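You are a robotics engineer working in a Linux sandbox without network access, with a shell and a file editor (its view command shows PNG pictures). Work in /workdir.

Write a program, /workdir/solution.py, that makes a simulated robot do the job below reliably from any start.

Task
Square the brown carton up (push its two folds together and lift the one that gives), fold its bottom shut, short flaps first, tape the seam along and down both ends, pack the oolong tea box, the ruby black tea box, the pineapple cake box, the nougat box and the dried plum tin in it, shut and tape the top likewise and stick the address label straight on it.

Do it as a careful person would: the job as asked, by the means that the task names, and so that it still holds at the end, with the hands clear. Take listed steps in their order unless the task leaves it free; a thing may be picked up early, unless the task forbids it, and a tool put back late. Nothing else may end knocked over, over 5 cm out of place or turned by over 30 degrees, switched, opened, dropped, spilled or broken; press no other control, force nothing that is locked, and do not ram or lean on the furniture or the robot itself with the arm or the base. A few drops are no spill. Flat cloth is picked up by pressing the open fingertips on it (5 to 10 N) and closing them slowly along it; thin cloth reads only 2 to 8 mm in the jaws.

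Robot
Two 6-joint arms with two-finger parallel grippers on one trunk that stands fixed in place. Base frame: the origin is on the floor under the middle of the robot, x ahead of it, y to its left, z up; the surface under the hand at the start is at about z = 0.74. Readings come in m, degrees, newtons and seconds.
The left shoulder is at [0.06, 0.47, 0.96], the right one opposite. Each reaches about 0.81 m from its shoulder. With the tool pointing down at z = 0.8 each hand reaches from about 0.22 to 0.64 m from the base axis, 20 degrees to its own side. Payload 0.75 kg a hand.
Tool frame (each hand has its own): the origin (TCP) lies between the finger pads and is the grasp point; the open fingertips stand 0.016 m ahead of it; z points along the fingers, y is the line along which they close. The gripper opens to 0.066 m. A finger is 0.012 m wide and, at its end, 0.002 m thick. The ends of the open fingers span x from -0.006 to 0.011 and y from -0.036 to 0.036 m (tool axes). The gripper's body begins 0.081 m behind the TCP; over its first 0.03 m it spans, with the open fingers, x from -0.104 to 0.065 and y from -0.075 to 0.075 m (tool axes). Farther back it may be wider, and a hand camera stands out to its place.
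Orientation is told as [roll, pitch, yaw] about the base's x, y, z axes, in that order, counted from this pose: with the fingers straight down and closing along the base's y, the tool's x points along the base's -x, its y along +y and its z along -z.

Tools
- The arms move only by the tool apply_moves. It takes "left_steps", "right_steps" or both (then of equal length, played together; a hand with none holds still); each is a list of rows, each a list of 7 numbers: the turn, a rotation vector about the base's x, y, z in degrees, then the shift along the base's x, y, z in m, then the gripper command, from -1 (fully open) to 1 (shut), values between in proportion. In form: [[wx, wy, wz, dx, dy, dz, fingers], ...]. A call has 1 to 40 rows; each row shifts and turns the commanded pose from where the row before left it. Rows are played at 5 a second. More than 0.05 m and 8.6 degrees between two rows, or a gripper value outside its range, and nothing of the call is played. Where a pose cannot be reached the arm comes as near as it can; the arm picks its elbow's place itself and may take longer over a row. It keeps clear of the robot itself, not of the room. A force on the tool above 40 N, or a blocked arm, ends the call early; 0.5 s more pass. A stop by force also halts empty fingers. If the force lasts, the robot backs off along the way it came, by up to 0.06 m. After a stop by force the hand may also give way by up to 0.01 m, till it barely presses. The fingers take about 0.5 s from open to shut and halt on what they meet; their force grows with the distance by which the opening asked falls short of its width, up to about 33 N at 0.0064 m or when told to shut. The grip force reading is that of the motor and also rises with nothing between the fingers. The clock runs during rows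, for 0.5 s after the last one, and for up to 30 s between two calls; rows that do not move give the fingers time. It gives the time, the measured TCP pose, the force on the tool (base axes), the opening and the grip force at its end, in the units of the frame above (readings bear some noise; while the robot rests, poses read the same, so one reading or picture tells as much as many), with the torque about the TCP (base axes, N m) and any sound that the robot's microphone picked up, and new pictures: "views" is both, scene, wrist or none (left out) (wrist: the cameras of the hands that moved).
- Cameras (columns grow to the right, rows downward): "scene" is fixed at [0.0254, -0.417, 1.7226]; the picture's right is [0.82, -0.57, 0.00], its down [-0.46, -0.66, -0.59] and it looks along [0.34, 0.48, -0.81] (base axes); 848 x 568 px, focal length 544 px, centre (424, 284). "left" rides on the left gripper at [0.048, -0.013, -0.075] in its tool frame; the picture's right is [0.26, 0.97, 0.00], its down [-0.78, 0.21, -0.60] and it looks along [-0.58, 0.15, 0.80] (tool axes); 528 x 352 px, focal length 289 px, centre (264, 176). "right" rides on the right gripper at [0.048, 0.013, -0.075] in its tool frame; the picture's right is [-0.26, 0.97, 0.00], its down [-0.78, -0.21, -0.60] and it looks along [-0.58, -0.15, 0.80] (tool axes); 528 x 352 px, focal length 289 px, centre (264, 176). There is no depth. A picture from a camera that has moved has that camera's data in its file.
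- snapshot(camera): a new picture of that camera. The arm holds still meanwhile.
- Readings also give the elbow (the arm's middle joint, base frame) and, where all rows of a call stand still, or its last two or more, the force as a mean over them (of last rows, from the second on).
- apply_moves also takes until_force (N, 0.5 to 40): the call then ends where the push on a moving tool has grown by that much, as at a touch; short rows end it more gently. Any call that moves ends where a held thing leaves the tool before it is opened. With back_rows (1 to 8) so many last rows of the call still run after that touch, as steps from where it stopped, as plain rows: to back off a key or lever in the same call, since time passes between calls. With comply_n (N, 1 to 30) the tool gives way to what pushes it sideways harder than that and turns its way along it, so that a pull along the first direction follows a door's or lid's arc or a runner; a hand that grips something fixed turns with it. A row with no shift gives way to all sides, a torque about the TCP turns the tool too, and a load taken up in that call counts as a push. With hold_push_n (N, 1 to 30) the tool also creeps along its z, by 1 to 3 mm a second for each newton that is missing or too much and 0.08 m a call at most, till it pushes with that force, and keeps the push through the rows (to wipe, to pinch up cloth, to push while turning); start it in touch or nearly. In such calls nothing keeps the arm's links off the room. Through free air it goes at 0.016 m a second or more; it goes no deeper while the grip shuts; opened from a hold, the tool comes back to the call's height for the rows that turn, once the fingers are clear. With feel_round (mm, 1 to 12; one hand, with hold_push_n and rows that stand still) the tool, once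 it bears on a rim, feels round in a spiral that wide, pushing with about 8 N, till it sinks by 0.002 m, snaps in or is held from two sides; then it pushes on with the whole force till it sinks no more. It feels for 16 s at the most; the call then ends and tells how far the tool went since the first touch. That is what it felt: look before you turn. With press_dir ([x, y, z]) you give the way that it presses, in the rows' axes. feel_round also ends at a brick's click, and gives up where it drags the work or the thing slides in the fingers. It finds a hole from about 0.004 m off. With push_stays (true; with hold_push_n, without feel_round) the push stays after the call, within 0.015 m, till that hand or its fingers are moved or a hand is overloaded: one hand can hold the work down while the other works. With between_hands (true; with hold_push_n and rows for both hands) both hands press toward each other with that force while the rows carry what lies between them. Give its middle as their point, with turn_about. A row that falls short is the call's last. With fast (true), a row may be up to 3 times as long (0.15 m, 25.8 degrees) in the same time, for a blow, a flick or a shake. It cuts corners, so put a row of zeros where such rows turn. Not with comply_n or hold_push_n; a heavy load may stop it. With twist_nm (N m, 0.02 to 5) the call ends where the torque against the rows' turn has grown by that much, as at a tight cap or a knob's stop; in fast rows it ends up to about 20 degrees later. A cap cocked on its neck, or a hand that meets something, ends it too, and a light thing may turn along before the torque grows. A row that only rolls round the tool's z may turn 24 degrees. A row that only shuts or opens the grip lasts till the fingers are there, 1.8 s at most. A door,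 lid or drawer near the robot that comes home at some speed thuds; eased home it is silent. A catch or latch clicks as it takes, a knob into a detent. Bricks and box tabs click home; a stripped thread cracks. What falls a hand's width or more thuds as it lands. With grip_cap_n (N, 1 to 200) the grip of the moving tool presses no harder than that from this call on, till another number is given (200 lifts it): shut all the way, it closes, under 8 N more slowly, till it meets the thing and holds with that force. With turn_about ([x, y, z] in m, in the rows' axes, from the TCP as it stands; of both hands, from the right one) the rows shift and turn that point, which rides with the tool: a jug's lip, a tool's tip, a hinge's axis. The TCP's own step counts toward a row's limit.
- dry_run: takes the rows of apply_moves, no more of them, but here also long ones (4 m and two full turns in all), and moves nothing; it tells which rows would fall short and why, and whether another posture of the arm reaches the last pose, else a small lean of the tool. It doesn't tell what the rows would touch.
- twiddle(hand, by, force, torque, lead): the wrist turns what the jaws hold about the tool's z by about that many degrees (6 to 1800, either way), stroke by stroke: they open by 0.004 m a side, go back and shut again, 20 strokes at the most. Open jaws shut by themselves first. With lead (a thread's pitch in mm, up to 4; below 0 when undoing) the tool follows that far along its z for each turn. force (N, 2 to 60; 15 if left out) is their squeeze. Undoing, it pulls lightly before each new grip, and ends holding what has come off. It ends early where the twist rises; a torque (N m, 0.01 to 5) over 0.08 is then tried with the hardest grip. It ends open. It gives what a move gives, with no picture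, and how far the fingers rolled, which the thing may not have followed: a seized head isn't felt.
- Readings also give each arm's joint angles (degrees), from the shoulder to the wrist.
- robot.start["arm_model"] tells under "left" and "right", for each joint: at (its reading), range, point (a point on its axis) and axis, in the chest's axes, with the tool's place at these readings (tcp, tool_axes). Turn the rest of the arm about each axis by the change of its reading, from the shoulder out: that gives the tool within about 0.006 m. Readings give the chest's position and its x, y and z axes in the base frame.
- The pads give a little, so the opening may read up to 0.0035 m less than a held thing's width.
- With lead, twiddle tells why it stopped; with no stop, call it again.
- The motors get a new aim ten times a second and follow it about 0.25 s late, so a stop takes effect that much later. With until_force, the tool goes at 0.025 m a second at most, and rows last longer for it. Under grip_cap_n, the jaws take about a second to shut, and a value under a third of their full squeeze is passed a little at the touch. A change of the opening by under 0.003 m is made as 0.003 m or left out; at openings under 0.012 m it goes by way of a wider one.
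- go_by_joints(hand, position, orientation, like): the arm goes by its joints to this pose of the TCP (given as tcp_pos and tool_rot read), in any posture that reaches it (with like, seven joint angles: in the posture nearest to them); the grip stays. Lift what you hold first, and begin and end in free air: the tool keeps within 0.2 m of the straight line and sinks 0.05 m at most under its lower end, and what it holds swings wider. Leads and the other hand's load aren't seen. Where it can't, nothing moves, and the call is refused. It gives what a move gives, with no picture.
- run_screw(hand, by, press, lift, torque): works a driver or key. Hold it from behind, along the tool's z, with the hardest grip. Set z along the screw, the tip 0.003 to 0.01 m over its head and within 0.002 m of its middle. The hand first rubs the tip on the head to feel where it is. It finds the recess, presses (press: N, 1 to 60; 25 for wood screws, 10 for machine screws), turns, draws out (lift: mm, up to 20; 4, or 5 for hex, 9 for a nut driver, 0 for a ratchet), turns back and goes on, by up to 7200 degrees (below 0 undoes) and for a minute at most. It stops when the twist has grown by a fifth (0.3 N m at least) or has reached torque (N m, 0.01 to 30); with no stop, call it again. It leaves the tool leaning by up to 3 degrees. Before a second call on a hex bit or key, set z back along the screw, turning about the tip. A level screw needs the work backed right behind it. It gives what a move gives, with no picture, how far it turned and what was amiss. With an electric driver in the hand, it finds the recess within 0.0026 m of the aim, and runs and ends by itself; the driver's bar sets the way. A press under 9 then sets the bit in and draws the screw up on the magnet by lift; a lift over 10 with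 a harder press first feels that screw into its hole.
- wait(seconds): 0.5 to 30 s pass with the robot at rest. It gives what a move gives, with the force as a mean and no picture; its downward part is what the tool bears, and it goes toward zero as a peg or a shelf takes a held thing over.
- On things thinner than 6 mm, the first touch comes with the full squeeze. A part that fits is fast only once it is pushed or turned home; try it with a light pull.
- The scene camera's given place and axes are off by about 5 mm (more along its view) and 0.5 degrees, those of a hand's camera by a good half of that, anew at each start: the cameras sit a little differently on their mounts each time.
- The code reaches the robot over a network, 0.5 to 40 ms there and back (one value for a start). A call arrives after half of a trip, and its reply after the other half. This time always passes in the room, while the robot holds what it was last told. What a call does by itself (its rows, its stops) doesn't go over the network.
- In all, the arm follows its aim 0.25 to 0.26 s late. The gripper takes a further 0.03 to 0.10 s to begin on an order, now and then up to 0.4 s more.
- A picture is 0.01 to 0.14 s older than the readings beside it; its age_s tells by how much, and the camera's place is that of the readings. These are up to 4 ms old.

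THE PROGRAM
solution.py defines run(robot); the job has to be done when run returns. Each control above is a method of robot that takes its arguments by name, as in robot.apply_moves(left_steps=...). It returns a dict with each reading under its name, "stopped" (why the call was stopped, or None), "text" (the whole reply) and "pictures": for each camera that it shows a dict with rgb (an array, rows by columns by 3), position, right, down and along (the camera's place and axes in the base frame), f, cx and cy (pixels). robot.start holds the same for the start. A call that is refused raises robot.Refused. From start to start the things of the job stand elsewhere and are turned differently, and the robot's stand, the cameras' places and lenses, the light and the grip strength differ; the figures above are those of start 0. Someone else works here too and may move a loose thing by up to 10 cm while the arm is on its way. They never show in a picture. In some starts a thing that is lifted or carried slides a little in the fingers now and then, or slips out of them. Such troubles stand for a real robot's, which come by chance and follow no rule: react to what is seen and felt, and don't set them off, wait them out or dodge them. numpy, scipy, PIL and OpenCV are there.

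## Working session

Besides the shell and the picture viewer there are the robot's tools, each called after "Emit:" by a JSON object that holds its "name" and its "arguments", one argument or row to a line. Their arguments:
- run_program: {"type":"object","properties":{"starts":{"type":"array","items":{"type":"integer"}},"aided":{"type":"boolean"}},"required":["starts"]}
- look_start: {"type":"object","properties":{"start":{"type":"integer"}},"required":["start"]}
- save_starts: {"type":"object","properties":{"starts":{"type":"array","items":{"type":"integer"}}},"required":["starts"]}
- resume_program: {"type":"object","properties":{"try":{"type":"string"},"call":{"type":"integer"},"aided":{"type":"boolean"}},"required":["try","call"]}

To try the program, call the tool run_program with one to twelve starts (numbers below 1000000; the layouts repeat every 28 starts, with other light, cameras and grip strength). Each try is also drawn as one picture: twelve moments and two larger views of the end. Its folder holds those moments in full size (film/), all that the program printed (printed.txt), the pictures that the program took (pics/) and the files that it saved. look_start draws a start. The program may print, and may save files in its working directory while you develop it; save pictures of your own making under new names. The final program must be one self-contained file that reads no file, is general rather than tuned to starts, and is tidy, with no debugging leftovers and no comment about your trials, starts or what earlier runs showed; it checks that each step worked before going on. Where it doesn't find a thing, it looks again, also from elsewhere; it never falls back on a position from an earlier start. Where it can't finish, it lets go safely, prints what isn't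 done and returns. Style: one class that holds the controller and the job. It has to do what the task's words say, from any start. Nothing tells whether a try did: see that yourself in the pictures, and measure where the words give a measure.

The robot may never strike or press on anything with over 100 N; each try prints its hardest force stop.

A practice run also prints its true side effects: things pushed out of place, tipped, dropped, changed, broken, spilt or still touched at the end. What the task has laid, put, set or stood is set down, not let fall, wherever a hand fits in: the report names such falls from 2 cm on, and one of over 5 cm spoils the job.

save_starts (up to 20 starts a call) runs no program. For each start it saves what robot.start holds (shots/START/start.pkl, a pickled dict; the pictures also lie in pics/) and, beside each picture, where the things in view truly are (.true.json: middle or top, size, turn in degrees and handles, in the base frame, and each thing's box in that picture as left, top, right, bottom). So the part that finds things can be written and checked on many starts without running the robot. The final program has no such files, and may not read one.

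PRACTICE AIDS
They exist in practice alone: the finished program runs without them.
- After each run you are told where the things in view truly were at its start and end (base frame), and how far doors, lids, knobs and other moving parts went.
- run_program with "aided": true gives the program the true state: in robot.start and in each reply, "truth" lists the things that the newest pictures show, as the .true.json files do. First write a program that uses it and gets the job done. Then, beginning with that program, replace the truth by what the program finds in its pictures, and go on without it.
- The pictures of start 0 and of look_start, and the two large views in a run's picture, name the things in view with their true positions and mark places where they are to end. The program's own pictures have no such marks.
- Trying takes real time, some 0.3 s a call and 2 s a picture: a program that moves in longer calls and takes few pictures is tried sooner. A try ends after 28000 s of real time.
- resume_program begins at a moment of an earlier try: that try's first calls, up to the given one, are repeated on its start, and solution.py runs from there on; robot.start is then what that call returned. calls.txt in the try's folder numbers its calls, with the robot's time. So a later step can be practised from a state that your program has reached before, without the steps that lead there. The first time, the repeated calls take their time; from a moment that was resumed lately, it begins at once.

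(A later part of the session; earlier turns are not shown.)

```bash
cd /workdir && cat src/d_square.py
```

```text
    # ------------------------------------------------------------------ the job: finding the things

    def get_ready(self):
        views = self.survey()
        self.calibrate(views)
        middle = vec(0.45, 0.05, TABLE)

        def again(target):
            return itertools.chain([views], self.looks(target))

        flat = carton(FLAT, [0] * 4, True)
        x, y, yaw = self.locate("carton", again(middle), ["card"], lambda p: moved(lying(*p, FLAT), flat),
                                (0.47, 0.1, 0), (0.12, 0.2, 25))
        self.edge = self.locate("table's edge", again(middle), ["table"],
                                lambda p: [block((p[0], 0.7), (y - 0.5, y + 0.4), (TABLE,))], [x - 0.2], [0.07], least=0.1)[0]
        self.gun_home = self.see_gun(again(vec(x, y - 0.37, TABLE)), placed(x + 0.15, y - 0.42, 0), 0.1)
        self.lane, self.stock, self.feeder = y - HALF_WIDTH, vec(x - 0.01, y + 0.26, BOARD), placed(x - 0.02, y - 0.54, 0, 0.815)
        self.box, self.skew, self.lean = placed(x, y, yaw), FLAT, {}

    def see_lying_carton(self, looks=None, guess=None):
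        guess = self.box if guess is None else guess
        x, y, yaw, self.skew = self.locate(
            "carton", looks or self.looks(apply(guess, (0, -0.06, TABLE + 0.03))), ["card"],
            lambda p: moved(lying(*p), carton(p[3], [0] * 4, True)),
            (*guess[:2, 3], yaw_of(guess), self.skew), (0.05, 0.05, 10, 2 if self.skew < 5 else 15))
        self.box = placed(x, y, yaw)
        return self.box

    def see_carton(self, looks=None, loose=12, skew=90):
        """Updates the standing carton's place, skew and upper flaps."""
        x, y = self.box[:2, 3]
        found = self.locate("carton", looks or self.looks(vec(x, y, self.top() - 0.02)), ["card"],
                            lambda p: moved(placed(*p[:3], TABLE), carton(p[3], p[4:], self.legs)),
                            (x, y, yaw_of(self.box), skew, *self.flaps), (0.025, 0.025, 8, loose / 2 if self.legs else 1, *[loose] * 4),
                            least=0.3 if min(self.flaps) < -20 else 0.45)
        self.box, self.skew, self.flaps = placed(*found[:3]), found[3], found[4:]

    def see_gun(self, looks, guess, spread=0.05):
        def rest(x, y, yaw, error=0.0):
            return placed(x, y, yaw, TABLE + 0.029 + error) @ pose(-GRIP)

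        found = self.locate("tape gun", looks, ["scarlet"], lambda p: gun(rest(*p), roll=False),
                            (*apply(guess, GRIP)[:2], yaw_of(guess), 0), (spread, spread, 20, 0.004), least=0.5)
        return rest(*found[:3])

    def top(self):
        """The height of the shut flaps' outer face."""
        return TABLE + WALL + (LEG + 0.002 if self.legs else 0.004)

    # ------------------------------------------------------------------ the job: squaring up

    def open_out(self):
        """Pushes the flat carton's folds together and lifts the right one until the walls stand."""
        low = vec(-0.02, HALF_LENGTH, TABLE + CARD)

        def finger(hand, point, lean):
            return self.box @ pose(point) @ turn(Y, -15) @ tip((0, 0, 0), bearing(-90 * SIDE[hand], 90 - lean), -X)

        def diagonal(angle):
            return vec(0, -2 * HALF_LENGTH - 2 * HALF_WIDTH * cos(angle), 2 * HALF_WIDTH * sin(angle))

        def pushing(angle, force, aside=0.0):
            push = self.box[:3, :3] @ unit(diagonal(angle)) * force
            fold = low + (0, -np.interp(angle, (56, 66, 80), (0.006, 0.085, 0.1)), 0)
            rise, lean = np.interp(angle, (48, 56, 90), (-0.001, 0.008, 0.018)), np.interp(angle, (48, 98), (22, 52))
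            left = finger("left", fold + (0, 0.002 + aside, rise), lean)
            right = finger("right", fold + diagonal(angle) - (0, 0.004 + aside, 0.005 + 0.005 * sin(angle)), 10)
            return dict(left=self.pressing("left", left, push * (1, 1, 0) - 3 * Z * (angle < 30)),
                        right=self.pressing("right", right, -push))

        def span():
            return np.linalg.norm(apply(self.where("left"), 0.016 * Z) - apply(self.where("right"), 0.016 * Z))

        def beside(height):
            return dict(left=finger("left", low + (0, 0.011, height), 10),
                        right=finger("right", low + diagonal(self.skew) + (0, -0.019, height - 0.003), 5))

        self.see_lying_carton()
        self.opening.update(left=0, right=0)
        self.travel(**{hand: [T, beside(0)[hand]] for hand, T in beside(0.12).items()})
        self.approach(self.box, lambda _: beside(0.03), self.see_lying_carton)
        self.move(**beside(0), speed=0.04)
        force = 19
        self.move(**pushing(self.skew, 3), speed=0.04)
        self.move(**pushing(self.skew, force), speed=0.04)
        extra = span() - np.linalg.norm(diagonal(self.skew))
        for angle in (a for a in (14, 26, 38, 48, 56, 66, 78, 88, 98) if a > self.skew):
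            for _ in range(3):
                self.move(**pushing(angle, force), speed=0.05)
                excess = span() - extra - np.linalg.norm(diagonal(angle))
                force = np.clip(force + 300 * excess, 5, 25 if angle < 50 else 18)
                if excess < 0.005:
                    break
            if excess > 0.015:
                break
        for back, part in ((88, 0.9), (78, 0.8), (66, 0.6), (56, 0.4), (48, 0.2), (38, 0)):
            if back < angle:
                self.move(**pushing(back, force * part), speed=0.07)
        self.move(**{hand: [T, shift(z=0.14) @ T] for hand, T in pushing(28, 0, 0.012).items()}, speed=0.08)
        self.box, self.skew = self.box @ shift(y=-0.02), 42
        self.see_lying_carton()
        if self.skew < 20:
            raise Trouble("the carton did not give")

    @staticmethod
    def pinching(hand, box, skew, lean):
        """The pose that pinches a long upper flap of the carton, whose foot has this pose."""
        point = SIDE[hand] * vec(HALF_WIDTH * sin(skew) + CARD / 2, 0.058 - HALF_WIDTH * cos(skew), 0)
        return box @ tool(point + (LEG + WALL + FLAP - 0.024) * Z, bearing(-90 * SIDE[hand], 90 - lean), SIDE[hand] * Y)

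    def stand_up(self):
        """Takes the opened carton by its back bottom flap and stands it on its top flaps."""
        skew, depth = self.skew, HALF_WIDTH * sin(self.skew) + CARD
        start = lying(*self.box[:2, 3], yaw_of(self.box), skew) @ shift(x=-depth)
        goal = placed(self.edge + 0.13, np.clip(0.02, self.lane - 0.06, self.lane + 0.02), 0, TABLE) @ shift(x=-depth)
        step = difference(start @ turn(Y, 90), goal)

        def tipped(angle, lift, lean):
            part = max(0, angle - 20) / 70
            foot = shift(z=lift) @ advanced(start @ turn(Y, 90), step * part) @ turn(Y, angle - 90) @ shift(x=depth)
            return self.pinching("left", foot, skew, lean)

        def path(lean):
            stops = ((0, 0.032, 0.13, 35), (0, 0.032, 0.018, 35), (0, 0, 0.004, 33), (14, 0, 0, 24))
            entering = [pose(tipped(angle, 0, lean)[:3, 3] + out * start[:3, 2] + up * Z, tipped(pitch, 0, lean)[:3, :3])
                        for angle, out, up, pitch in stops]
            return entering + [tipped(angle, 0.012, lean) for angle in range(24, 91, 11)] + [tipped(90, 0.001, lean)]

        self.lean["left"] = easiest("left", (28, 33, 38, 44, 52, 57), path)
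        way = path(self.lean["left"])
        self.opening["left"] = OPEN
        self.park("right")
        self.travel(left=way)
        self.move(left=shift(z=0.03) @ way[1])
        self.settle("left")
        self.move(left=way[1:4], speed=0.06)
        self.jaws(left=0)
        if not 0.0008 < self.width("left") < 0.012:
            raise Trouble("the fingers missed the carton's flap")
        self.move(left=way[4:], speed=0.08, spin=22)
        self.box, self.legs, self.flaps = placed(*goal[:2, 3], 0) @ shift(x=depth), True, np.zeros(4)
        self.see_carton(self.looks(apply(self.box, (self.top() - 0.02) * Z), ["right"]), skew=skew + 7)

    def overbend(self, to, place):
        """Shears the standing carton past square, so that it springs back to square, and sets it at place."""
        def pins(hand, lean):
            skews = [*np.linspace(self.skew, to, 10), *np.linspace(to, 90, 5)[1:]]
            poses = [self.pinching(hand, shift(z=TABLE + 0.002) @ box, skew, lean)
                     for box, skew in [*zip(itertools.repeat(self.box), skews), (place, 90)]]
            return [shift(0, 0.06 * SIDE[hand], 0.075) @ poses[0], *poses, shift(z=0.08) @ poses[-1]]

        def through(part, **options):
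            self.move(**{hand: pins(hand, self.lean[hand])[part] for hand in HANDS}, **options)

        free = [hand for hand in HANDS if self.opening[hand] > 0]
        for hand in free:
            self.lean[hand], self.opening[hand] = easiest(hand, (40, 46, 34, 52), lambda lean: pins(hand, lean)), 0.05
        self.travel(**{hand: pins(hand, self.lean[hand]) for hand in free})
        through(slice(1, 2), speed=0.08)
        self.jaws(left=0, right=0)
        if not all(0.0008 < self.width(hand) < 0.012 for hand in HANDS):
            raise Trouble("the fingers missed the carton's flaps")
        through(slice(2, 11), speed=0.07, dwell=10)
        through(slice(11, 16), speed=0.07)
        self.settle(*HANDS, within=0.004)
        self.jaws(left=0.025, right=0.025)
        through(slice(16, 17), speed=0.1)
        self.box = place
        self.see_carton(loose=20)

    def square_up(self):
        """Overbends the carton, by as much as it sprang back before, until it stays square."""
        spring = 55
        for _ in range(4):
            to = 90 + spring * np.sign(90 - self.skew)
            self.overbend(to, self.folding_place())
            if abs(self.skew - 90) < 3.5:
                return
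            spring = min(abs(to - self.skew), 74)
        raise Trouble("the carton does not stay square")

    def folding_place(self):
        return placed(max(0.385, self.edge + 0.1), np.clip(0.04, self.lane - 0.07, self.lane + 0.08), 0)
```

```bash
cd /workdir && cat src/e_fold.py
```

```text
    # ------------------------------------------------------------------ the job: folding the flaps

    def holding(self, x=0.0, height=0.0, azimuth=-90):
        """The left hand's pose with a fingertip on each long flap."""
        return self.box @ tip((x, 0.06, self.top() + height), bearing(azimuth, 28), -Z)

    def wedging(self, x=0.0, y=0.0, z=0.0):
        """The left hand's pose, or so far from it, with a fingertip on the right short flap and a finger's back on the left one."""
        return self.box @ shift(0.04 + x, y - 0.017, self.top() - 0.032 + z) @ turn(Y, -12) @ tip((0, 0, 0), bearing(-90, 65), -X)

    def fold_short_flaps(self):
        """Folds both short flaps in at once. The left hand stays on them."""
        def short(hand, inward, height, lean):
            point = (0, SIDE[hand] * (HALF_LENGTH - inward), self.top() + height)
            return self.box @ tip(point, bearing(-90 * SIDE[hand], 90 - lean), -X)

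        sweep = [(-0.085, 0.114, 45), (-0.085, 0.014, 45), (-0.045, 0.026, 45), (-0.01, 0.046, 30), (0.03, 0.046, 22),
                 (0.04, 0.019, 22), (0.04, -0.018, 22), (0.036, -0.046, 22)]
        paths = {hand: [short(hand, *stop) for stop in sweep] for hand in HANDS}
        self.opening.update(left=0, right=0)
        self.travel(**paths)
        self.move(**{hand: paths[hand][1] for hand in HANDS})
        self.settle(*HANDS)
        self.move(**{hand: paths[hand][2:] for hand in HANDS}, speed=0.06, dwell=5)
        self.move([short("left", 0.04, -0.006, 22), short("left", 0.04, 0.054, 15)],
                  [short("right", 0.04, -0.018, 30), short("right", 0.04, -0.018, 48)])
        self.opening["left"] = OPEN
        self.move(left=self.wedging(y=0.015, z=0.075))
        self.move(left=[self.wedging(y=0.015, z=0.03), self.wedging()], speed=0.05)
        self.move(right=[short("right", 0, 0.024, 50), short("right", -0.04, 0.064, 50)])

    def bending(self, hand, angle, out=0.0, down=0.0):
        """The pose that pinches a long flap from its end: the back one for the left hand, the front one for the right."""
        side = SIDE[hand]
        hinge = self.box @ shift(x=side * (HALF_WIDTH + CARD / 2), z=self.top() - 0.0025 - down) @ turn(Y, -side * angle)
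        return hinge @ tool((0, side * (0.096 + out), 0.056), bearing(-90 * side, 17), side * Z)

    def bend_flap(self, hand, start, end):
        """Takes a long flap between the open fingers, raises it if it is spread, pinches it and bends it in."""
        upright = self.bending(hand, max(start, 0))
        path = [pose(self.bending(hand, start, out)[:3, 3], upright[:3, :3]) for out in (0.06, 0)] + [upright]
        path += [self.bending(hand, angle, down=0.003) for angle in np.linspace(max(start, 0), end, 9)]
        self.opening[hand] = 0.045 if start > -15 else OPEN
        self.travel(**{hand: path + [self.bending(hand, 76)]})
        self.move(**{hand: path[1:3]}, speed=0.07)
        self.jaws(**{hand: 0}, grip_cap_n=200)
        if not 0.0008 < self.width(hand) < 0.012:
            raise Trouble("the fingers missed a long flap")
        self.move(**{hand: path[3:]}, speed=0.05, dwell=3)

    def fold_long_flaps(self):
        """Bends the long flaps in with a pinch, as the light carton would slide off a push. The left hand stays on them."""
        def pushing(angle, y=0.0):
            x, z = apply(turn(Y, -angle), (0.006, 0, 0.051))[::2]
            return self.box @ shift(y=y) @ inverse(self.box) @ self.holding(HALF_WIDTH + 0.025 + x, z - 0.0025, -105)

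        self.bend_flap("right", self.flaps[0], 36)
        self.move(left=[self.wedging(0.015, 0.005, 0.03), self.wedging(0.01, 0.04, 0.12), self.wedging(0.01, 0.16, 0.12)])
        self.move(right=[self.bending("right", angle, down=0.003) for angle in (60, 76)], speed=0.05)
        self.bend_flap("left", self.flaps[2], 78)
        self.move(left=[self.bending("left", angle) for angle in (58, 38)], speed=0.06)
        self.jaws(left=0.04)
        self.move(left=[self.bending("left", 30, 0.06), pushing(10, 0.09), pushing(10)])
        self.move(left=[*map(pushing, (28, 45, 60)), self.holding(0, 0.022), self.holding(0, 0.016)], speed=0.05)
        self.jaws(right=0.008)
        self.move(right=self.bending("right", 78, 0.07), speed=0.06)
        self.move(self.holding(0, -0.008), shift(0, -0.03, 0.08) @ self.bending("right", 45, 0.07), speed=0.08)
        self.flaps = np.full(4, 90.0)
        self.see_carton(self.looks(vec(*self.box[:2, 3], self.top() - 0.03), ["right"]))
        if min(self.flaps[0], self.flaps[2]) < 75:
            raise Trouble("the flaps did not fold shut")

    # ------------------------------------------------------------------ the job: taping

    def in_hand(self, swivel=None, play=None):
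        """The gun's pose in the right hand. It swivels between the pads, and tilts by the jaws' play."""
        swivel, play = self.swivel if swivel is None else swivel, self.droop if play is None else play
        return turn(Y, -swivel - 90) @ turn(Z, play) @ pose(-GRIP - self.slid)

    def see_gun_in_hand(self):
        """Shows the gun to the cameras, beside the carton, and finds how it sits in the fingers."""
        def shape(p):
            return gun(self.where("right") @ turn(Y, -p[0] - 90) @ turn(Z, p[1]) @ pose(-GRIP - (p[2], 0, p[3])))

        def looks():
            for y, slope in ((-0.21, 45), (-0.19, 35), (-0.23, 55)):
                self.move(right=self.rolling(y, 0.06, slope), dwell=2)
                yield [self.view(camera) for camera in (*HANDS, "scene")]

        if self.width("right") < 0.012:
            raise Trouble("the tape gun has slipped out")
        found = self.locate("tape gun in the hand", looks(), ["red", "amber"], shape,
                            (self.swivel, self.droop, *self.slid[::2]), (7, 4, 0.012, 0.005), within=2, least=0.2)
        self.swivel, self.droop, self.slid = found[0], found[1], vec(found[2], 0, found[3])

    def leaning(self, rest, bank, swivel, height=0.0):
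        """The right hand's pose while the gun is raised from its resting pose about its nose; bank 90 is flat."""
        return shift(z=height) @ rest @ turn_about(NOSE, Y, 90 - bank) @ inverse(self.in_hand(swivel, 0))

    def take_gun(self):
        """Grips the lying gun's handle and lets the gun swivel under its weight until it hangs ahead of the fingers."""
        self.slid, self.droop, rest = 0.011 * Z, 0.0, self.gun_home
        rest = self.see_gun(self.looks(apply(rest, (-0.16, 0.04, 0)), ["right"], 0.33), rest)
        self.opening["right"] = OPEN
        self.travel(right=[self.leaning(rest, 90, 90, 0.1), self.leaning(rest, 32, -3)])
        rest = self.approach(rest, lambda T: dict(right=self.leaning(T, 90, 90, 0.06)), self.see_gun)
        self.move(right=self.leaning(rest, 90, 90), speed=0.05)
        self.jaws(right=0, grip_cap_n=200)
        if not 0.012 < self.width("right") < 0.028:
            raise Trouble("the fingers missed the tape gun")
        self.move(right=[self.leaning(rest, bank, 1.6 * bank - 54) for bank in (75, 60, 45, 32)], speed=0.08)
        self.move(right=self.leaning(rest, 32, -3, 0.12))
        hanging, tilt = self.aim("right"), 28
        self.swivel, self.slid = -30, vec(-0.016, 0, -0.003)
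        for _ in range(3):
            self.move(right=hanging @ turn(Y, -tilt), spin=20)
            self.see_gun_in_hand()
            if self.swivel < -25:
                break
            tilt += self.swivel + 30

    def put_gun_back(self):
        self.slid[2] = 0.011
        self.move(right=self.leaning(self.gun_home, 15, self.swivel, 0.08))
        self.move(right=[self.leaning(self.gun_home, 15 + 75 * k, self.swivel + (80 - self.swivel) * k, 0.002)
                         for k in np.linspace(0, 1, 6)], speed=0.07)
        self.jaws(right=OPEN)
        self.move(right=shift(z=0.1) @ self.aim("right"), speed=0.08)

    def rolling(self, y, height, slope, play=None, box=None):
        """The right hand's pose with the roller's axis there over the seam, and the gun's nose sloping down to the left."""
        axes = np.column_stack([bearing(90, slope), bearing(90, slope - 90), X])
        return ((self.box if box is None else box) @ pose((0, y, self.top() + height), axes)
                @ inverse(self.in_hand(play=play)))

    def roll(self, *stops, speed=0.04):
        """Takes the roller through these stops, and steers it back over the seam at each. The arm flexes with the slope."""
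        for stop in stops:
            self.move(right=self.rolling(*stop, box=self.box @ shift(x=self.steer)), speed=speed, spin=12)
            off = (inverse(self.box) @ self.where("right") @ self.in_hand())[0, 3] - self.aside - FLEX * (stop[2] - 45)
            self.steer = np.clip(self.steer - 0.7 * off, self.aside - 0.02, self.aside + 0.02)

    def hover(self, *stops):
        """Takes the roller through free air, and lines it up at the last stop."""
        self.steer, self.heard = self.aside + FLEX * (stops[-1][2] - 45), []
        self.move(right=[self.rolling(*stop, box=self.box @ shift(x=self.steer)) for stop in stops])
        self.settle("right", at=self.in_hand()[:3, 3], within=0.003)

    def tack(self):
        """Joins the long flaps with a short strip, so that the left hand is free. The tape rips as it goes down."""
        for self.aside in (-0.003, -0.012, 0.006, -0.02, 0.014):
            self.hover((0, 0.04, 48))
            self.roll(*[(y, ROLLER - PRESS, 48, PLAY) for y in (0.005, -0.025, -0.085)])
            self.move(right=[self.rolling(-0.1, 0.035, 48), self.rolling(-0.21, 0.06, 45)], speed=0.06)
            if self.heard.count("rip") > 2:
                self.move(left=shift(z=0.07) @ self.aim("left"), speed=0.05)
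                return
        raise Trouble("the tape does not take on the seam")

    def behind(self, gap, height=-0.05, box=None, hand="left"):
        """The hand's pose with both open fingertips at the carton's end on its side."""
        point = (0, SIDE[hand] * (END + gap), self.top() + height)
        return (self.box if box is None else box) @ tip(point, bearing(-90 * SIDE[hand], 35), -Z)

    def push_box(self, place):
        """Pushes the shut carton to the right."""
        self.opening["left"] = OPEN
        self.move([self.behind(0.03, 0.05), self.behind(0.025)], self.rolling(-0.21, 0.06, 45, box=place))
        self.move(left=[self.behind(0.006), self.behind(0.004, box=place)], speed=0.05)
        self.box = place
        self.move(left=[self.behind(0.025), self.behind(0.04, 0.06)])
        self.see_carton(self.looks(vec(*place[:2, 3], self.top() - 0.03), ["left"]), 6)

    def steadying(self, height):
        return self.box @ tip((-0.048, 0.06, self.top() + height), bearing(-35, 35), -Z) @ turn(Z, 45) @ shift(y=0.011)

    def strip(self, place, whole):
        """Rolls tape up the left end and along the seam, or only along its last part. Then brings the carton to place,
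        rolls down the right end and cuts."""
        wall, deck = END + ROLLER - 0.011, ROLLER - PRESS
        self.opening["left"] = 0.02
        self.travel(left=[self.steadying(0.05), self.steadying(0)])
        self.move(left=self.steadying(-0.013), speed=0.03)
        if whole:
            self.hover((0, 0.06, 45), (END + 0.04, 0.05, 45), (END + 0.04, 0, 50), (END + 0.038, -0.042, 70))
            self.roll((wall, -0.042, 78, PLAY), (wall, -0.005, 70, PLAY), (wall + 0.004, 0.007, 60, PLAY),
                      (END - 0.008, deck + 0.007, 50, PLAY), speed=0.02)
            self.roll((0.06, deck, 46, PLAY))
        else:
            self.hover((0, 0.04, 42))
        self.roll((0, deck, 42, PLAY), (-0.07, deck + 0.003, 32, PLAY))
        self.roll((-END - 0.014, deck + 0.005, 27, PLAY), (-END - 0.028, 0, 27), speed=0.02)
        self.opening["left"] = OPEN
        over = self.box @ tip((-0.03, END + 0.02, self.top() + 0.06), bearing(-62, 62), -Z)
        self.move(left=[self.steadying(0.04), over, self.behind(0.04, 0.04), self.behind(0.025)])
        self.move(left=self.behind(0), speed=0.04)
        self.roll((-wall, -0.016, 27, -PLAY), speed=0.02)
        self.box, self.heard = place, []
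        self.move(self.behind(0), self.rolling(-wall, -0.016, 27, -PLAY, place @ shift(x=self.steer)), speed=0.05)
        for deeper in (0, 0.004, 0.008):
            self.roll(*[(deeper - wall, height, 27, -PLAY) for height in (0.002, -0.025, -0.05)], speed=0.02)
            if "rip" in self.heard:
                break
        self.roll((-wall - 0.002, -0.05, 58, -PLAY), (-END - 0.03, -0.045, 45, -PLAY))
        self.move([self.behind(0.025), self.behind(0.04, 0.06)],
                  [self.rolling(-END - 0.05, -0.03, 40), self.rolling(-0.21, 0.06, 45)], speed=0.08)

    def taped(self, views):
        """The shares of the left end's first 36 mm, of the seam, and of the right end's on which the views show tape."""
        down, along = np.arange(0.006, 0.037, 0.005), np.linspace(-0.104, 0.104, 27)
        shares = []
        for normal, line in ((Y, END * Y - down[:, None] * Z), (Z, along[:, None] * Y), (-Y, -END * Y - down[:, None] * Z)):
            points = apply(self.box @ shift(z=self.top()), line[:, None] + vec(-0.012, 0.012, -0.045, 0.045)[:, None] * X)
            seen = np.zeros(len(line), bool)
            for view in views:
                if unit(view["pose"][:3, 3] - points[0, 0]) @ self.box[:3, :3] @ normal > 0.15:
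                    rgb = sample(cv2.GaussianBlur(np.float32(view["rgb"]), (0, 0), 1), project(view, points)[0]) + 1
                    warmth = np.log(rgb[..., 0] / rgb[..., 2])
                    seen |= (warmth[:, :2].min(1) - warmth[:, 2:].max(1) > 0.055) & (warmth[:, 2:].max(1) > 0.25)
            shares.append(seen.mean())
        return shares

    def taping_place(self):
        def box(y):
            return placed(self.edge + 0.1, y, 0)

        return box(easiest("right", np.arange(-0.04, -0.17, -0.01),
                           lambda y: [self.rolling(END, -0.042, 78, PLAY, box(y)), self.rolling(END + 0.04, 0.05, 45, box=box(y))]))

    def tape(self):
        home, done = self.folding_place(), np.zeros(3, bool)
        self.take_gun()
        self.tack()
        for self.aside in (-0.004, -0.004, -0.012, 0.004):
            whole = not done[:2].all()
            if whole:
                self.push_box(self.taping_place())
            self.see_gun_in_hand()
            self.strip(home, whole)
            views = next(self.looks(apply(self.box, (0, 0.05, self.top())), ["left"], 0.36))
            self.see_carton(iter([views]), 6)
            self.move(left=self.watching("left", apply(self.box, (0, END, self.top() - 0.02)), 0.27, 38))
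            done |= np.array(self.taped([*views, self.view("left")])) > 0.8
            if done.all():
                return self.put_gun_back()
        raise Trouble("the tape does not cover the seam and both ends")
```

```bash
cd /workdir && cat src/f_pack.py; cat dev/run.py dev/drv_main.py dev/sim.py
```

```text
    # ------------------------------------------------------------------ the job: packing

    @staticmethod
    def clamping(hand, middle, angle, gap):
        """The pose with one fingertip at an end of the carton, which is turned by the angle about its long axis."""
        side = SIDE[hand]
        T = turn(Z, 42 * side) @ tip((0, 0, 0), -side * Y, Z)
        return middle @ turn(Y, 50 + angle) @ shift(y=side * (END + gap)) @ pose(0.012 * T[:3, 1] * np.sign(T[1, 1] * side)) @ T

    def quarter_turn(self, before, after, place):
        """Turns the carton between two fingertips, which are so high above the table before and after."""
        step = difference(self.box, place)
        stops = [(self.box @ shift(z=TABLE + before), 0, gap) for gap in (0.02, -0.01)]
        stops += [(advanced(self.box, step * angle / 90) @ shift(z=TABLE + 0.155), angle, -0.01) for angle in range(0, 91, 10)]
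        stops += [(place @ shift(z=TABLE + after - 0.002), 90, gap) for gap in (-0.01, 0.02)]
        paths = {hand: [self.clamping(hand, *stop) for stop in stops] for hand in HANDS}
        if self.opening["left"] == self.opening["right"] == 0.02:
            self.move(**{hand: [self.clamping(hand, self.box @ shift(z=TABLE + 0.11), angle, 0.025) for angle in range(90, -1, -15)]
                         for hand in HANDS})
        else:
            self.opening.update(left=0.02, right=0.02)
            self.travel(**{hand: [self.clamping(hand, stops[2][0] @ shift(z=0.035), 0, 0.04), *paths[hand]] for hand in HANDS})
        self.move(**{hand: paths[hand][0] for hand in HANDS})
        self.settle(*HANDS)
        self.move(**{hand: paths[hand][1] for hand in HANDS}, speed=0.03)
        self.move(**{hand: paths[hand][2:-1] for hand in HANDS}, speed=0.06, spin=25)
        self.move(**{hand: paths[hand][-1] for hand in HANDS}, speed=0.05)
        self.box = place

    def turn_over(self, place):
        self.quarter_turn(0.108, 0.0785, self.box)
        self.quarter_turn(0.0785, 0.0705, place)
        self.move(**{hand: self.clamping(hand, place @ shift(z=TABLE + 0.23), 90, 0.04) for hand in HANDS})
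        self.legs, self.flaps = False, np.zeros(4)
        self.see_carton(loose=20)

    def spread_flaps(self):
        """Bends the top flaps outward, out of the hand's way."""
        sweep = [(0.03, 0.12), (0.03, 0.058), (-0.02, 0.05), (-0.045, 0.025), (-0.052, -0.012), (-0.055, 0.04), (-0.055, 0.12)]
        for across, half, opening, pitch in ((Y, HALF_LENGTH, OPEN, 62), (X, HALF_WIDTH, 0, 45)):
            paths = {hand: [self.box @ tip(SIDE[hand] * (half - inward) * across + (self.top() + height) * Z,
                                           bearing(-90 * SIDE[hand], pitch), -Z) for inward, height in sweep] for hand in HANDS}
            self.opening.update(left=opening, right=opening)
            self.travel(**paths)
            self.move(**{hand: paths[hand][1:5] for hand in HANDS}, speed=0.06, dwell=8)
            self.move(**{hand: paths[hand][5:] for hand in HANDS})
        self.move(**{hand: shift(y=0.15 * SIDE[hand]) @ self.aim(hand) for hand in HANDS})
        self.flaps = np.full(4, -55.0)
        self.see_carton(loose=20)

    def packing_place(self):
        return placed(self.edge + 0.09, np.clip(0.3 * self.lane + 0.01, self.lane - 0.07, self.lane + 0.065), 0)

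    def see_goods(self, name, looks, guess, spread, least=0.1):
        """The pose of the thing's foot, and its size as it stands. It is looked for upright first."""
        colour, (length, width, height), _ = GOODS[name]
        for more, views in enumerate(looks):
            views = [dict(view, pose=inverse(guess) @ view["pose"]) for view in views]
            for size in [(length, width, height), (length, height, width), (width, height, length)][:3 if more else 1]:
                place, tint, edges = match(views, colour, size, spread)
                if tint > least and edges > 0.45 and tint + edges > 0.58 + least:
                    return guess @ placed(*place[:2], wrap(place[2], 180) * (size[0] != size[1]), place[3]), size
        raise Trouble(f"the {name} is not to be seen")

    def pick(self, name, foot, size):
        """Lifts the thing by its long sides. Returns the hand's pose in the thing's frame."""
        held = shift(z=size[2] - 0.006) @ turn(Y, -min(17, 7 + 340 * abs(GOODS[name][2][1]))) @ DOWN

        def path(yaw):
            grip = foot @ turn(Z, yaw) @ held
            return [grip @ shift(z=-0.13), grip, shift(z=0.15) @ grip, self.setting(name, 0, 0.14) @ held]

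        yaw = easiest("left", (0, -35, 35, -70, 70) if size[0] == size[1] else (0, 180), path)
        self.opening["left"] = OPEN
        self.travel(left=path(yaw))
        foot = self.approach(foot @ turn(Z, yaw), lambda T: dict(left=T @ held @ shift(0.035, 0, -0.065)),
                             lambda looks, T: self.see_goods(name, looks, T, (0.11, 0.11, 25))[0])
        foot[2, 3] = (foot[2, 3] + BOARD) / 2
        self.move(left=foot @ held @ shift(z=-0.04))
        self.settle("left")
        self.move(left=foot @ held, speed=0.06)
        self.jaws(left=0, grip_cap_n=16)
        if abs(self.width("left") - size[1]) > 0.007:
            raise Trouble(f"the fingers missed the {name}")
        self.move(left=shift(z=0.15) @ foot @ held)
        return held

    def setting(self, name, part, height, aside=0.0):
        """The thing's pose on this part of the way from the carton's middle to its place, tilted so that the hand clears the walls."""
        _, size, (x, y) = GOODS[name]
        along = np.interp(part, (0.4, 0.8), (np.clip(y, -0.035, 0.052), y + aside))
        tilt = turn_about((-size[1] / 2 * np.sign(x), 0, 0), Y, np.interp(height, (0.02, 0.12), (-17 * np.sign(x), -17 * (x > 0))))
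        return self.box @ shift(part * x, along, BOARD + height) @ tilt @ turn(Z, 90 - 100 * height if y > 0.02 else -90)

    def set_down(self, name, held):
        self.move(left=self.setting(name, 0, 0.14) @ held, spin=35)
        self.settle("left")
        view = self.view("right")
        self.see_carton([[view, self.view("scene")]], 4)
        with contextlib.suppress(Trouble):
            foot = self.see_goods(name, [[view]], self.where("left") @ inverse(held), (0.015, 0.015, 6), 0)[0]
            held = inverse(foot) @ self.where("left")
        self.move(left=self.setting(name, 0.4, 0.07) @ held, speed=0.08)
        for aside in (0, 0.008, -0.008):
            self.move(left=[self.setting(name, *stop, aside) @ held for stop in ((0.8, 0.046), (1, 0.02), (1, 0))], speed=0.06)
            if difference(self.aim("left"), self.where("left"))[5] < 0.009:
                break
        self.jaws(left=self.width("left") + 0.009)
        self.move(left=[self.setting(name, *stop) @ held for stop in ((1, 0.02), (0.4, 0.07), (0, 0.14))], speed=0.08)

    def pack(self, name):
        around, spread, hands = self.stock, (0.22, 0.2, 90), ["left"]
        for _ in range(4):
            try:
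                foot, size = self.see_goods(name, self.looks(around, hands), pose(around), spread)
                self.set_down(name, self.pick(name, foot, size))
                return
            except Trouble as trouble:
                print("trying again:", trouble)
                self.move(left=shift(z=0.93 - min(self.aim("left")[2, 3], 0.93)) @ self.aim("left"))
        raise Trouble(f"the {name} is not packed")

    # ------------------------------------------------------------------ the job: labelling

    def see_label(self, looks, guess, spread=(0.04, 0.04, 10)):
        height = guess[2, 3]
        found = self.locate("label", looks, ["white"], lambda p: label(placed(*p, height)),
                            (*guess[:2, 3], yaw_of(guess)), spread, least=0.4)
        return placed(*found, height)

    def peeling(self, sheet, back=0.0, height=0.0, ahead=0.0, slant=None):
        """The right hand's pose that pinches the label's near end, which juts out over the feeder."""
        pinch = sheet @ tool((ahead - 0.048, 0.018, height), bearing(-40, 18), -bearing(50, 0))
        return pinch @ turn(Y, self.slant if slant is None else slant) @ shift(z=-0.011 - back)

    def take_label(self):
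        def path(slant):
            return [self.peeling(sheet, *stop, 0, slant) for stop in ((0.035, 0.08), (0.035, 0), (0, 0), (0, 0.1))]

        sheet = self.see_label(self.looks(self.feeder[:3, 3], ["right"], 0.33), self.feeder, (0.08, 0.08, 25))
        self.opening["right"], self.slant = 0.03, easiest("right", (0, 8, 16, 24, 32), path)
        self.travel(right=path(self.slant))
        sheet = self.approach(sheet, lambda T: dict(right=self.peeling(T, 0.035)), self.see_label)
        self.move(right=self.peeling(sheet), speed=0.03)
        self.settle("right")
        self.jaws(right=0, grip_cap_n=200)
        self.move(right=self.peeling(sheet, 0, 0.06), speed=0.03)
        self.move(right=self.peeling(sheet, 0, 0.13))

    def stick_label(self):
        """Lays the label on the carton from its drooping end on, and rubs it down."""
        def rubbing(x, height):
            return sheet @ tip((x, 0, height), bearing(180, 55), -Z)

        self.see_carton(self.looks(apply(self.box, self.top() * Z), ["left"]), 4)
        sheet = self.box @ placed(-0.026, 0, 92, self.top())
        self.opening["left"] = 0
        self.travel(left=[rubbing(0.1, 0.1), rubbing(0, 0)])
        self.move(right=self.peeling(sheet, 0, 0.12, 0.012))
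        self.move(right=self.peeling(sheet, 0, 0.07, 0.012), speed=0.05)
        self.settle("right")
        self.move(right=[self.peeling(sheet, 0, *stop) for stop in ((0.04, 0.008), (0.025, 0.003), (0.012, 0), (0.005, 0))], speed=0.03)
        self.move(left=[rubbing(0.035, 0.04), rubbing(0.035, -0.007)], speed=0.04, dwell=3)
        self.jaws(right=0.012)
        self.move(right=[self.peeling(sheet, 0.015, 0.008), self.peeling(sheet, 0.04, 0.012)], speed=0.02)
        self.move(right=self.peeling(sheet, 0.1, 0.08))
        self.opening["right"] = OPEN
        self.travel(right=[self.behind(0.05, 0.06, hand="right"), self.behind(0.005, hand="right")])
        self.move(right=[self.behind(0.025, hand="right"), self.behind(0.005, hand="right")], speed=0.06)
        for self.opening["left"] in (0, 0.028, 0.056):
            self.move(left=[rubbing(0.04, 0.025), rubbing(0.045, -0.007), rubbing(-0.05, -0.007), rubbing(-0.05, 0.025)], speed=0.05)
        self.move(rubbing(0.1, 0.1), [self.behind(0.025, hand="right"), self.behind(0.05, 0.08, hand="right")])
        views = next(self.looks(sheet[:3, 3]))
        self.see_carton(iter([views]), 4)
        found = inverse(self.box) @ self.see_label(iter([views]), sheet, (0.03, 0.03, 15))
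        if abs(yaw_of(found) - 90) > 8 or abs(found[0, 3]) > HALF_WIDTH - 0.034:
            raise Trouble("the label sits askew")
"""dev harness around the final-style Job"""
import sys,os,pickle,time,glob,traceback
sys.path.insert(0,'/workdir/dev')
import built
from dev import *
built.print=lambda *a:log('#',*a)
_fit=built.fit;_match=built.match
class Rig(Dev):
    def __init__(s,robot,state=None):
        super().__init__(robot,state);s.quiet=False;built.fit=s.fit;built.match=s.match;s.nf=0
    def fit(s,views,colours,shape,guess,spread,*a,**k):
        t=time.time();p,q,sd=_fit(views,colours,shape,guess,spread,*a,**k);s.nf+=1
        U=np.where(np.array(spread)<.3,1000,1)*np.ones(len(p));U[4:]=np.where(np.array(spread)[4:]<.09,1000,1)
        log(f'   fit{s.nf} {colours[0]} n{len(views)} {I(p*U)} q{q:.2f} sd{I(sd*U)}')
        pickle.dump(dict(views=views if len(views)<15 else views[-9:],colours=colours,parts=shape(p),start=shape(np.array(guess,float)),p=p,guess=guess,spread=spread,truth=s.truth,by=sys._getframe(2).f_code.co_name),open(f'fit{s.nf:03d}.pkl','wb'))
        if s.truth: s.tell()
        return p,q,sd
    def locate(s,name,looks,colours,shape,guess,spread,*a,**k):
        if FAKE:
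            next(iter(looks));return np.array(s.robot.answer(s,name,guess),float)
        return super().locate(name,looks,colours,shape,guess,spread,*a,**k)
    def see_goods(s,name,looks,guess,spread,*a):
        if FAKE:
            next(iter(looks))
            if spread[0]<.2: return guess.copy(),GOODS[name][1]
            p=s.robot.answer(s,name,guess);return placed(*p[:2],p[2]*('tin' not in name),BOARD),GOODS[name][1]
        s.frame=guess;T,size=super().see_goods(name,looks,guess,spread,*a)
        log('     ->',I(apply(T,(0,0,size[2]/2))*1000),round(yaw_of(T)),'guess',I(apply(guess,(0,0,size[2]/2))*1000));return T,size
    def match(s,views,colour,size,spread):
        p,c,q=_match(views,colour,size,spread);s.nf+=1
        log(f'   fit{s.nf} {colour} n{len(views)} {I(vec(*size)*1000)} {I(p*(1000,1000,1,1000))} c{c:.2f} q{q:.2f}');l,w,h=size
        pickle.dump(dict(views=views,colours=[colour],parts=moved(placed(*p),[drum(0,0,l/2,(0,h)) if l==w else block((-l/2,l/2),(-w/2,w/2),(0,h))]),p=p,truth=s.truth,frame=s.frame),open(f'fit{s.nf:03d}.pkl','wb'))
        if s.truth: s.tell()
        return p,c,q
    def view(s,camera):
        if FAKE: return dict(camera=camera)
        return super().view(camera)
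    def see_gun_in_hand(s):
        super().see_gun_in_hand()
        if not FAKE and s.truth: s.gin=s.in_hand();log('   in hand',I(s.gin[:3,3]*1000));s.armed=1;s.B=s.box;s.see()
    def taped(s,views):
        if FAKE: return [1,1,1]
        r=super().taped(views);log('   taped',np.round(r,2));s.nt=getattr(s,'nt',0)+1
        pickle.dump(dict(views=views,box=s.box,legs=s.legs),open(f'taped{s.nt}.pkl','wb'));return r
    def put_gun_back(s):
        s.armed=0;super().put_gun_back()
    def tell(s):
        c=s.call;s.call=lambda *a,**k:None
        try: s.see()
        finally: del s.call
    def move(s,*a,**k):
        fr=sys._getframe(1)
        try: super().move(*a,**k)
        finally:
            if s.verbose and not FAKE and fr.f_code.co_name!='travel':
                s.st(f'{fr.f_code.co_name}',[h for h in HANDS if k.get(h) is not None])
                if s.verbose>1: s.B=getattr(s,'box',None);s.see(pic=s.verbose>2)
    def swing(s,h,q):
        if FAKE: s.robot.notes.append(f'swing {h[0]} {sys._getframe(2).f_code.co_name}')
        elif s.verbose: log('  swing',h,I(q))
        super().swing(h,q)
def drive(robot,steps,verbose=1):
    """steps: list of (name, function of the job); resumes after the last saved one"""
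    b=None;done=-1
    if robot.start['time_s']>1:
        f=find(robot);b=Rig(robot,f);name=f.split('/st_')[1];done=[n for n,_ in steps].index(name)
    b=b or Rig(robot)
    if done>=0 and not b.gains: b.gains=pickle.load(open('/workdir/dev/gains0.pkl','rb'))
    for k,(n,f) in enumerate(steps):
        if k<=done: continue
        b.verbose=verbose.get(n,0) if isinstance(verbose,dict) else verbose
        try: f(b)
        except Exception as e:
            log('FAILED',n,repr(e)[:300],'line',[x.lineno for x in traceback.extract_tb(e.__traceback__) if 'built' in x.filename]);b.see(pic=True);return b
        if b.truth and not FAKE: b.see()
        b.save(n)
    return b
import sys; sys.path.insert(0,'/workdir/dev')
from run import *
STEPS=[('ready',Job.get_ready),('opened',Job.open_out),('stood',Job.stand_up),('square',Job.square_up),
      ('short',Job.fold_short_flaps),('folded',Job.fold_long_flaps),('taped',Job.tape),
      ('turned',lambda b:b.turn_over(b.packing_place())),('spread',Job.spread_flaps),
      *[(n.split()[0],lambda b,n=n:b.pack(n)) for n in GOODS],
      ('short2',Job.fold_short_flaps),('folded2',Job.fold_long_flaps),('taped2',Job.tape),('label',Job.take_label),('stuck',Job.stick_label)]
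def run(robot):
    drive(robot,STEPS,dict(opened=1))
"""kinematic stand-in over all layouts: python3 dev/sim.py [layout indices]"""
import sys,os
os.environ['FAKE']='1';sys.path.insert(0,'/workdir/dev');sys.path.insert(0,'/workdir')
os.makedirs('/tmp/fk',exist_ok=True);os.chdir('/tmp/fk')
from run import *
import run as R
for n in('FRICTION','FRICTION_PER_NM','SAG_PER_NM'): setattr(built,n,np.zeros(6))
START=pickle.load(open('/workdir/shots/0/start.pkl','rb'));MOUNT=pickle.load(open('/workdir/runs/059_start0/survey.pkl','rb'))['mount']
import json
def layout(n):
    d={}
    for f in glob.glob(f'/workdir/shots/{n}/pics/*.true.json'):
        j=json.load(open(f))
        for t in (j if isinstance(j,list) else j.get('things',j.get('truth',[]))):
            if 'yaw' in t and 'centre' in t: d[t['name']]=vec(*t['centre'][:2],t['yaw'])
    d.setdefault('brown carton',vec(.47,.205,-90));c=d['brown carton'];return (round(c[0]/.05-.4)*.05+.02,c[1],n%2,d)
LAY=[layout(n) for n in range(28)]
def caps(h,T,q,op):
    a=lambda *p:apply(T,p);_,_,pts=links(h,q);s=-SIDE[h]
    return [('rail',a(0,-.058,-.088),a(0,.058,-.088),.022),('stalk',a(0,0,-.09),a(-.095,0,-.09),.011),('cam',a(.05,.013*s,-.09),a(.06,.013*s,-.11),.03),
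            ('body',a(0,0,-.11),a(0,0,-.2),.036),('fore',pts[3],pts[2],.036),*[('finger',a(0,k*(op/2+.003),.01),a(0,k*(op/2+.012),-.07),.008) for k in(-1,1)]]
TT=np.linspace(0,1,14)[:,None]
def cloud(cs): return np.concatenate([a+TT*(b-a) for _,a,b,_ in cs]),np.repeat([c[3] for c in cs],len(TT)),np.repeat([c[0] for c in cs],len(TT))
class Sim:
    class Refused(Exception): pass
    def __init__(s,cx,cy,v,d):
        s.d=d
        s.cx,s.cy,s.v=cx,cy,v;s.start={k:x for k,x in START.items() if k!='pictures'};s.notes=[];s.worst={};s.t=0;s.job=None;s.calls=0
    def bind(s,job):
        s.job=job;s.q={h:job.plan[h].copy() for h in HANDS};s.T={h:job.sent[h].copy() for h in HANDS}
    def out(s):
        r=dict(s.start,text='heard: rip, rip',stopped=None,time_s=s.t);s.calls+=1
        st=[];f=sys._getframe()
        while f: st.append(f.f_code.co_name);f=f.f_back
        held=.019 if any('gun' in n or n in('tack','strip','strip_off','push_box','tape') for n in st) else .051 if any('pack' in n for n in st) else .0005 if any('label' in n for n in st) else .003
        for h in HANDS:
            r[h+'_tcp_pos']=s.T[h][:3,3];r[h+'_tool_rot']=Rotation.from_matrix(s.T[h][:3,:3]@DOWN[:3,:3].T).as_euler('xyz',degrees=True)
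            r[h+'_joint angles']=np.insert(s.q[h]*Job.joint_signs(h),2,0);r[h+'_gripper_width']=max(s.job.opening[h],held)
        return r
    def check(s,h,room):
        f=sys._getframe(2)
        while f.f_code.co_name in('call','play','move','travel','settle','jaws','swing','glide','looks','locate','through','approach') : f=f.f_back
        if f.f_code.co_name not in('survey',): room=min(room,abs(s.q[h][4])-2)
        w=s.T[h][:3,3]-HAND*s.T[h][:3,2]
        k=f'{f.f_code.co_name}:{f.f_lineno}{h[0]}'
        if room<4 and room<s.worst.get(k,(99,))[0]: s.worst[k]=(round(room),I(s.q[h]))
        (p,r,n),(p2,r2,n2)=[cloud(caps(g,s.T[g],s.q[g],s.job.opening[g])) for g in(h,HANDS[h=='left'])]
        D=np.linalg.norm(p[:,None]-p2,axis=2)-r[:,None]-r2;i,j=np.unravel_index(D.argmin(),D.shape)
        if D[i,j]<.014 and D[i,j]*1000<s.worst.get(k+'X',(99,))[0]: s.worst[k+'X']=(round(D[i,j]*1000),str(n[i]),str(n2[j]))
        d=over_ledge(s.T[h])
        if d<6 and d<s.worst.get(k+'P',(99,))[0]: s.worst[k+'P']=(round(d),I(s.T[h][:3,3]*1000))
    def apply_moves(s,**k):
        for h in HANDS:
            for w in k.get(h+'_steps') or []:
                s.T[h]=advanced(s.T[h],np.array(w[:6]));qs,room=follow(h,s.q[h],[s.T[h]]);s.q[h]=qs[0];s.check(h,room)
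        s.t+=.5+.2*len(k.get('left_steps') or k['right_steps']);return s.out()
    def go_by_joints(s,hand,position,orientation,like):
        s.T[hand]=pose(position,Rotation.from_euler('xyz',orientation,degrees=True).as_matrix()@DOWN[:3,:3]);s.q[hand]=np.delete(like,2)*Job.joint_signs(hand);s.t+=4
        s.check(hand,follow(hand,s.q[hand],[s.T[hand]])[1]);return s.out()
    def wait(s,seconds): s.t+=seconds;return s.out()
    def snapshot(s,**k): return s.out()
    def answer(s,job,name,guess):
        cx,cy,v=s.cx,s.cy,s.v;by=sys._getframe(2).f_code.co_name
        if name=='carton' and by=='get_ready': return cx,cy,0
        if 'in the hand' in name: return guess
        if by=='see_lying_carton' and guess[3]>35: return (*guess[:3],float(os.environ.get('SK',37)))
        if 'edge' in name: return [cx-.21]
        if name=='tape gun' and 'red tape gun' in s.d: g=s.d['red tape gun'];return (*apply(placed(*g),(-.083,-.018,0))[:2],g[2],0)
        if name=='label' and sys._getframe(3).f_code.co_name in('take_label','approach') and 'address label' in s.d: return s.d['address label']+(0,0,90)
        if name in GOODS and name in s.d: return s.d[name]+(0,0,90)
        if name=='carton' and sys._getframe(3).f_code.co_name=='overbend' and 'OB' in os.environ:
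            s.ob=getattr(s,'ob',0)+1;return (*guess[:3],(76,100,90)[s.ob-1],*guess[4:])
        if name=='tape gun': return (cx+(-.015,.03)[v]-.083,cy-(.35,.40)[v]-(.02,.032)[v],(2,10)[v],0)
        if name=='label' and sys._getframe(3).f_code.co_name=='take_label': return (cx+(-.035,.04)[v]-.026,cy-.54,(15,-13)[v])
        if name in built.__dict__.get('GOODS',{}):
            B=placed(cx+(-.03,.01)[v],cy+(.23,.28)[v],(15,-19)[v]);o=dict(zip(built.GOODS,((.1,.047),(.1,-.047),(-.015,.047),(-.015,-.047),(-.112,0))))[name]
            return (*apply(B,(*o,0))[:2],yaw_of(B))
        return guess
if __name__=='__main__':
    import solution
    Rig.calibrate=lambda s,v:s.mount.update(MOUNT);Rig.save=lambda s,n:None;Rig.see=lambda *a,**k:None
    init=Rig.__init__
    def new(s,robot,state=None): init(s,robot,state);robot.bind(s)
    Rig.__init__=new
    for i in map(int,sys.argv[1:]) if sys.argv[1:] else range(len(LAY)):
        r=Sim(*LAY[i]);msgs=[];R.log=lambda *a:msgs.append(' '.join(map(str,a)));solution.run(r)
        print(i,I(vec(*LAY[i][:2])*1000),getattr(r.job,'lean',0).values(),getattr(r.job,'slant',0),'%.0fs'%r.t,r.calls,'calls',r.worst,[m for m in msgs if 'FAIL' in m or m.startswith('#')],len(r.notes),'swings',r.notes if sys.argv[1:] else '')
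```

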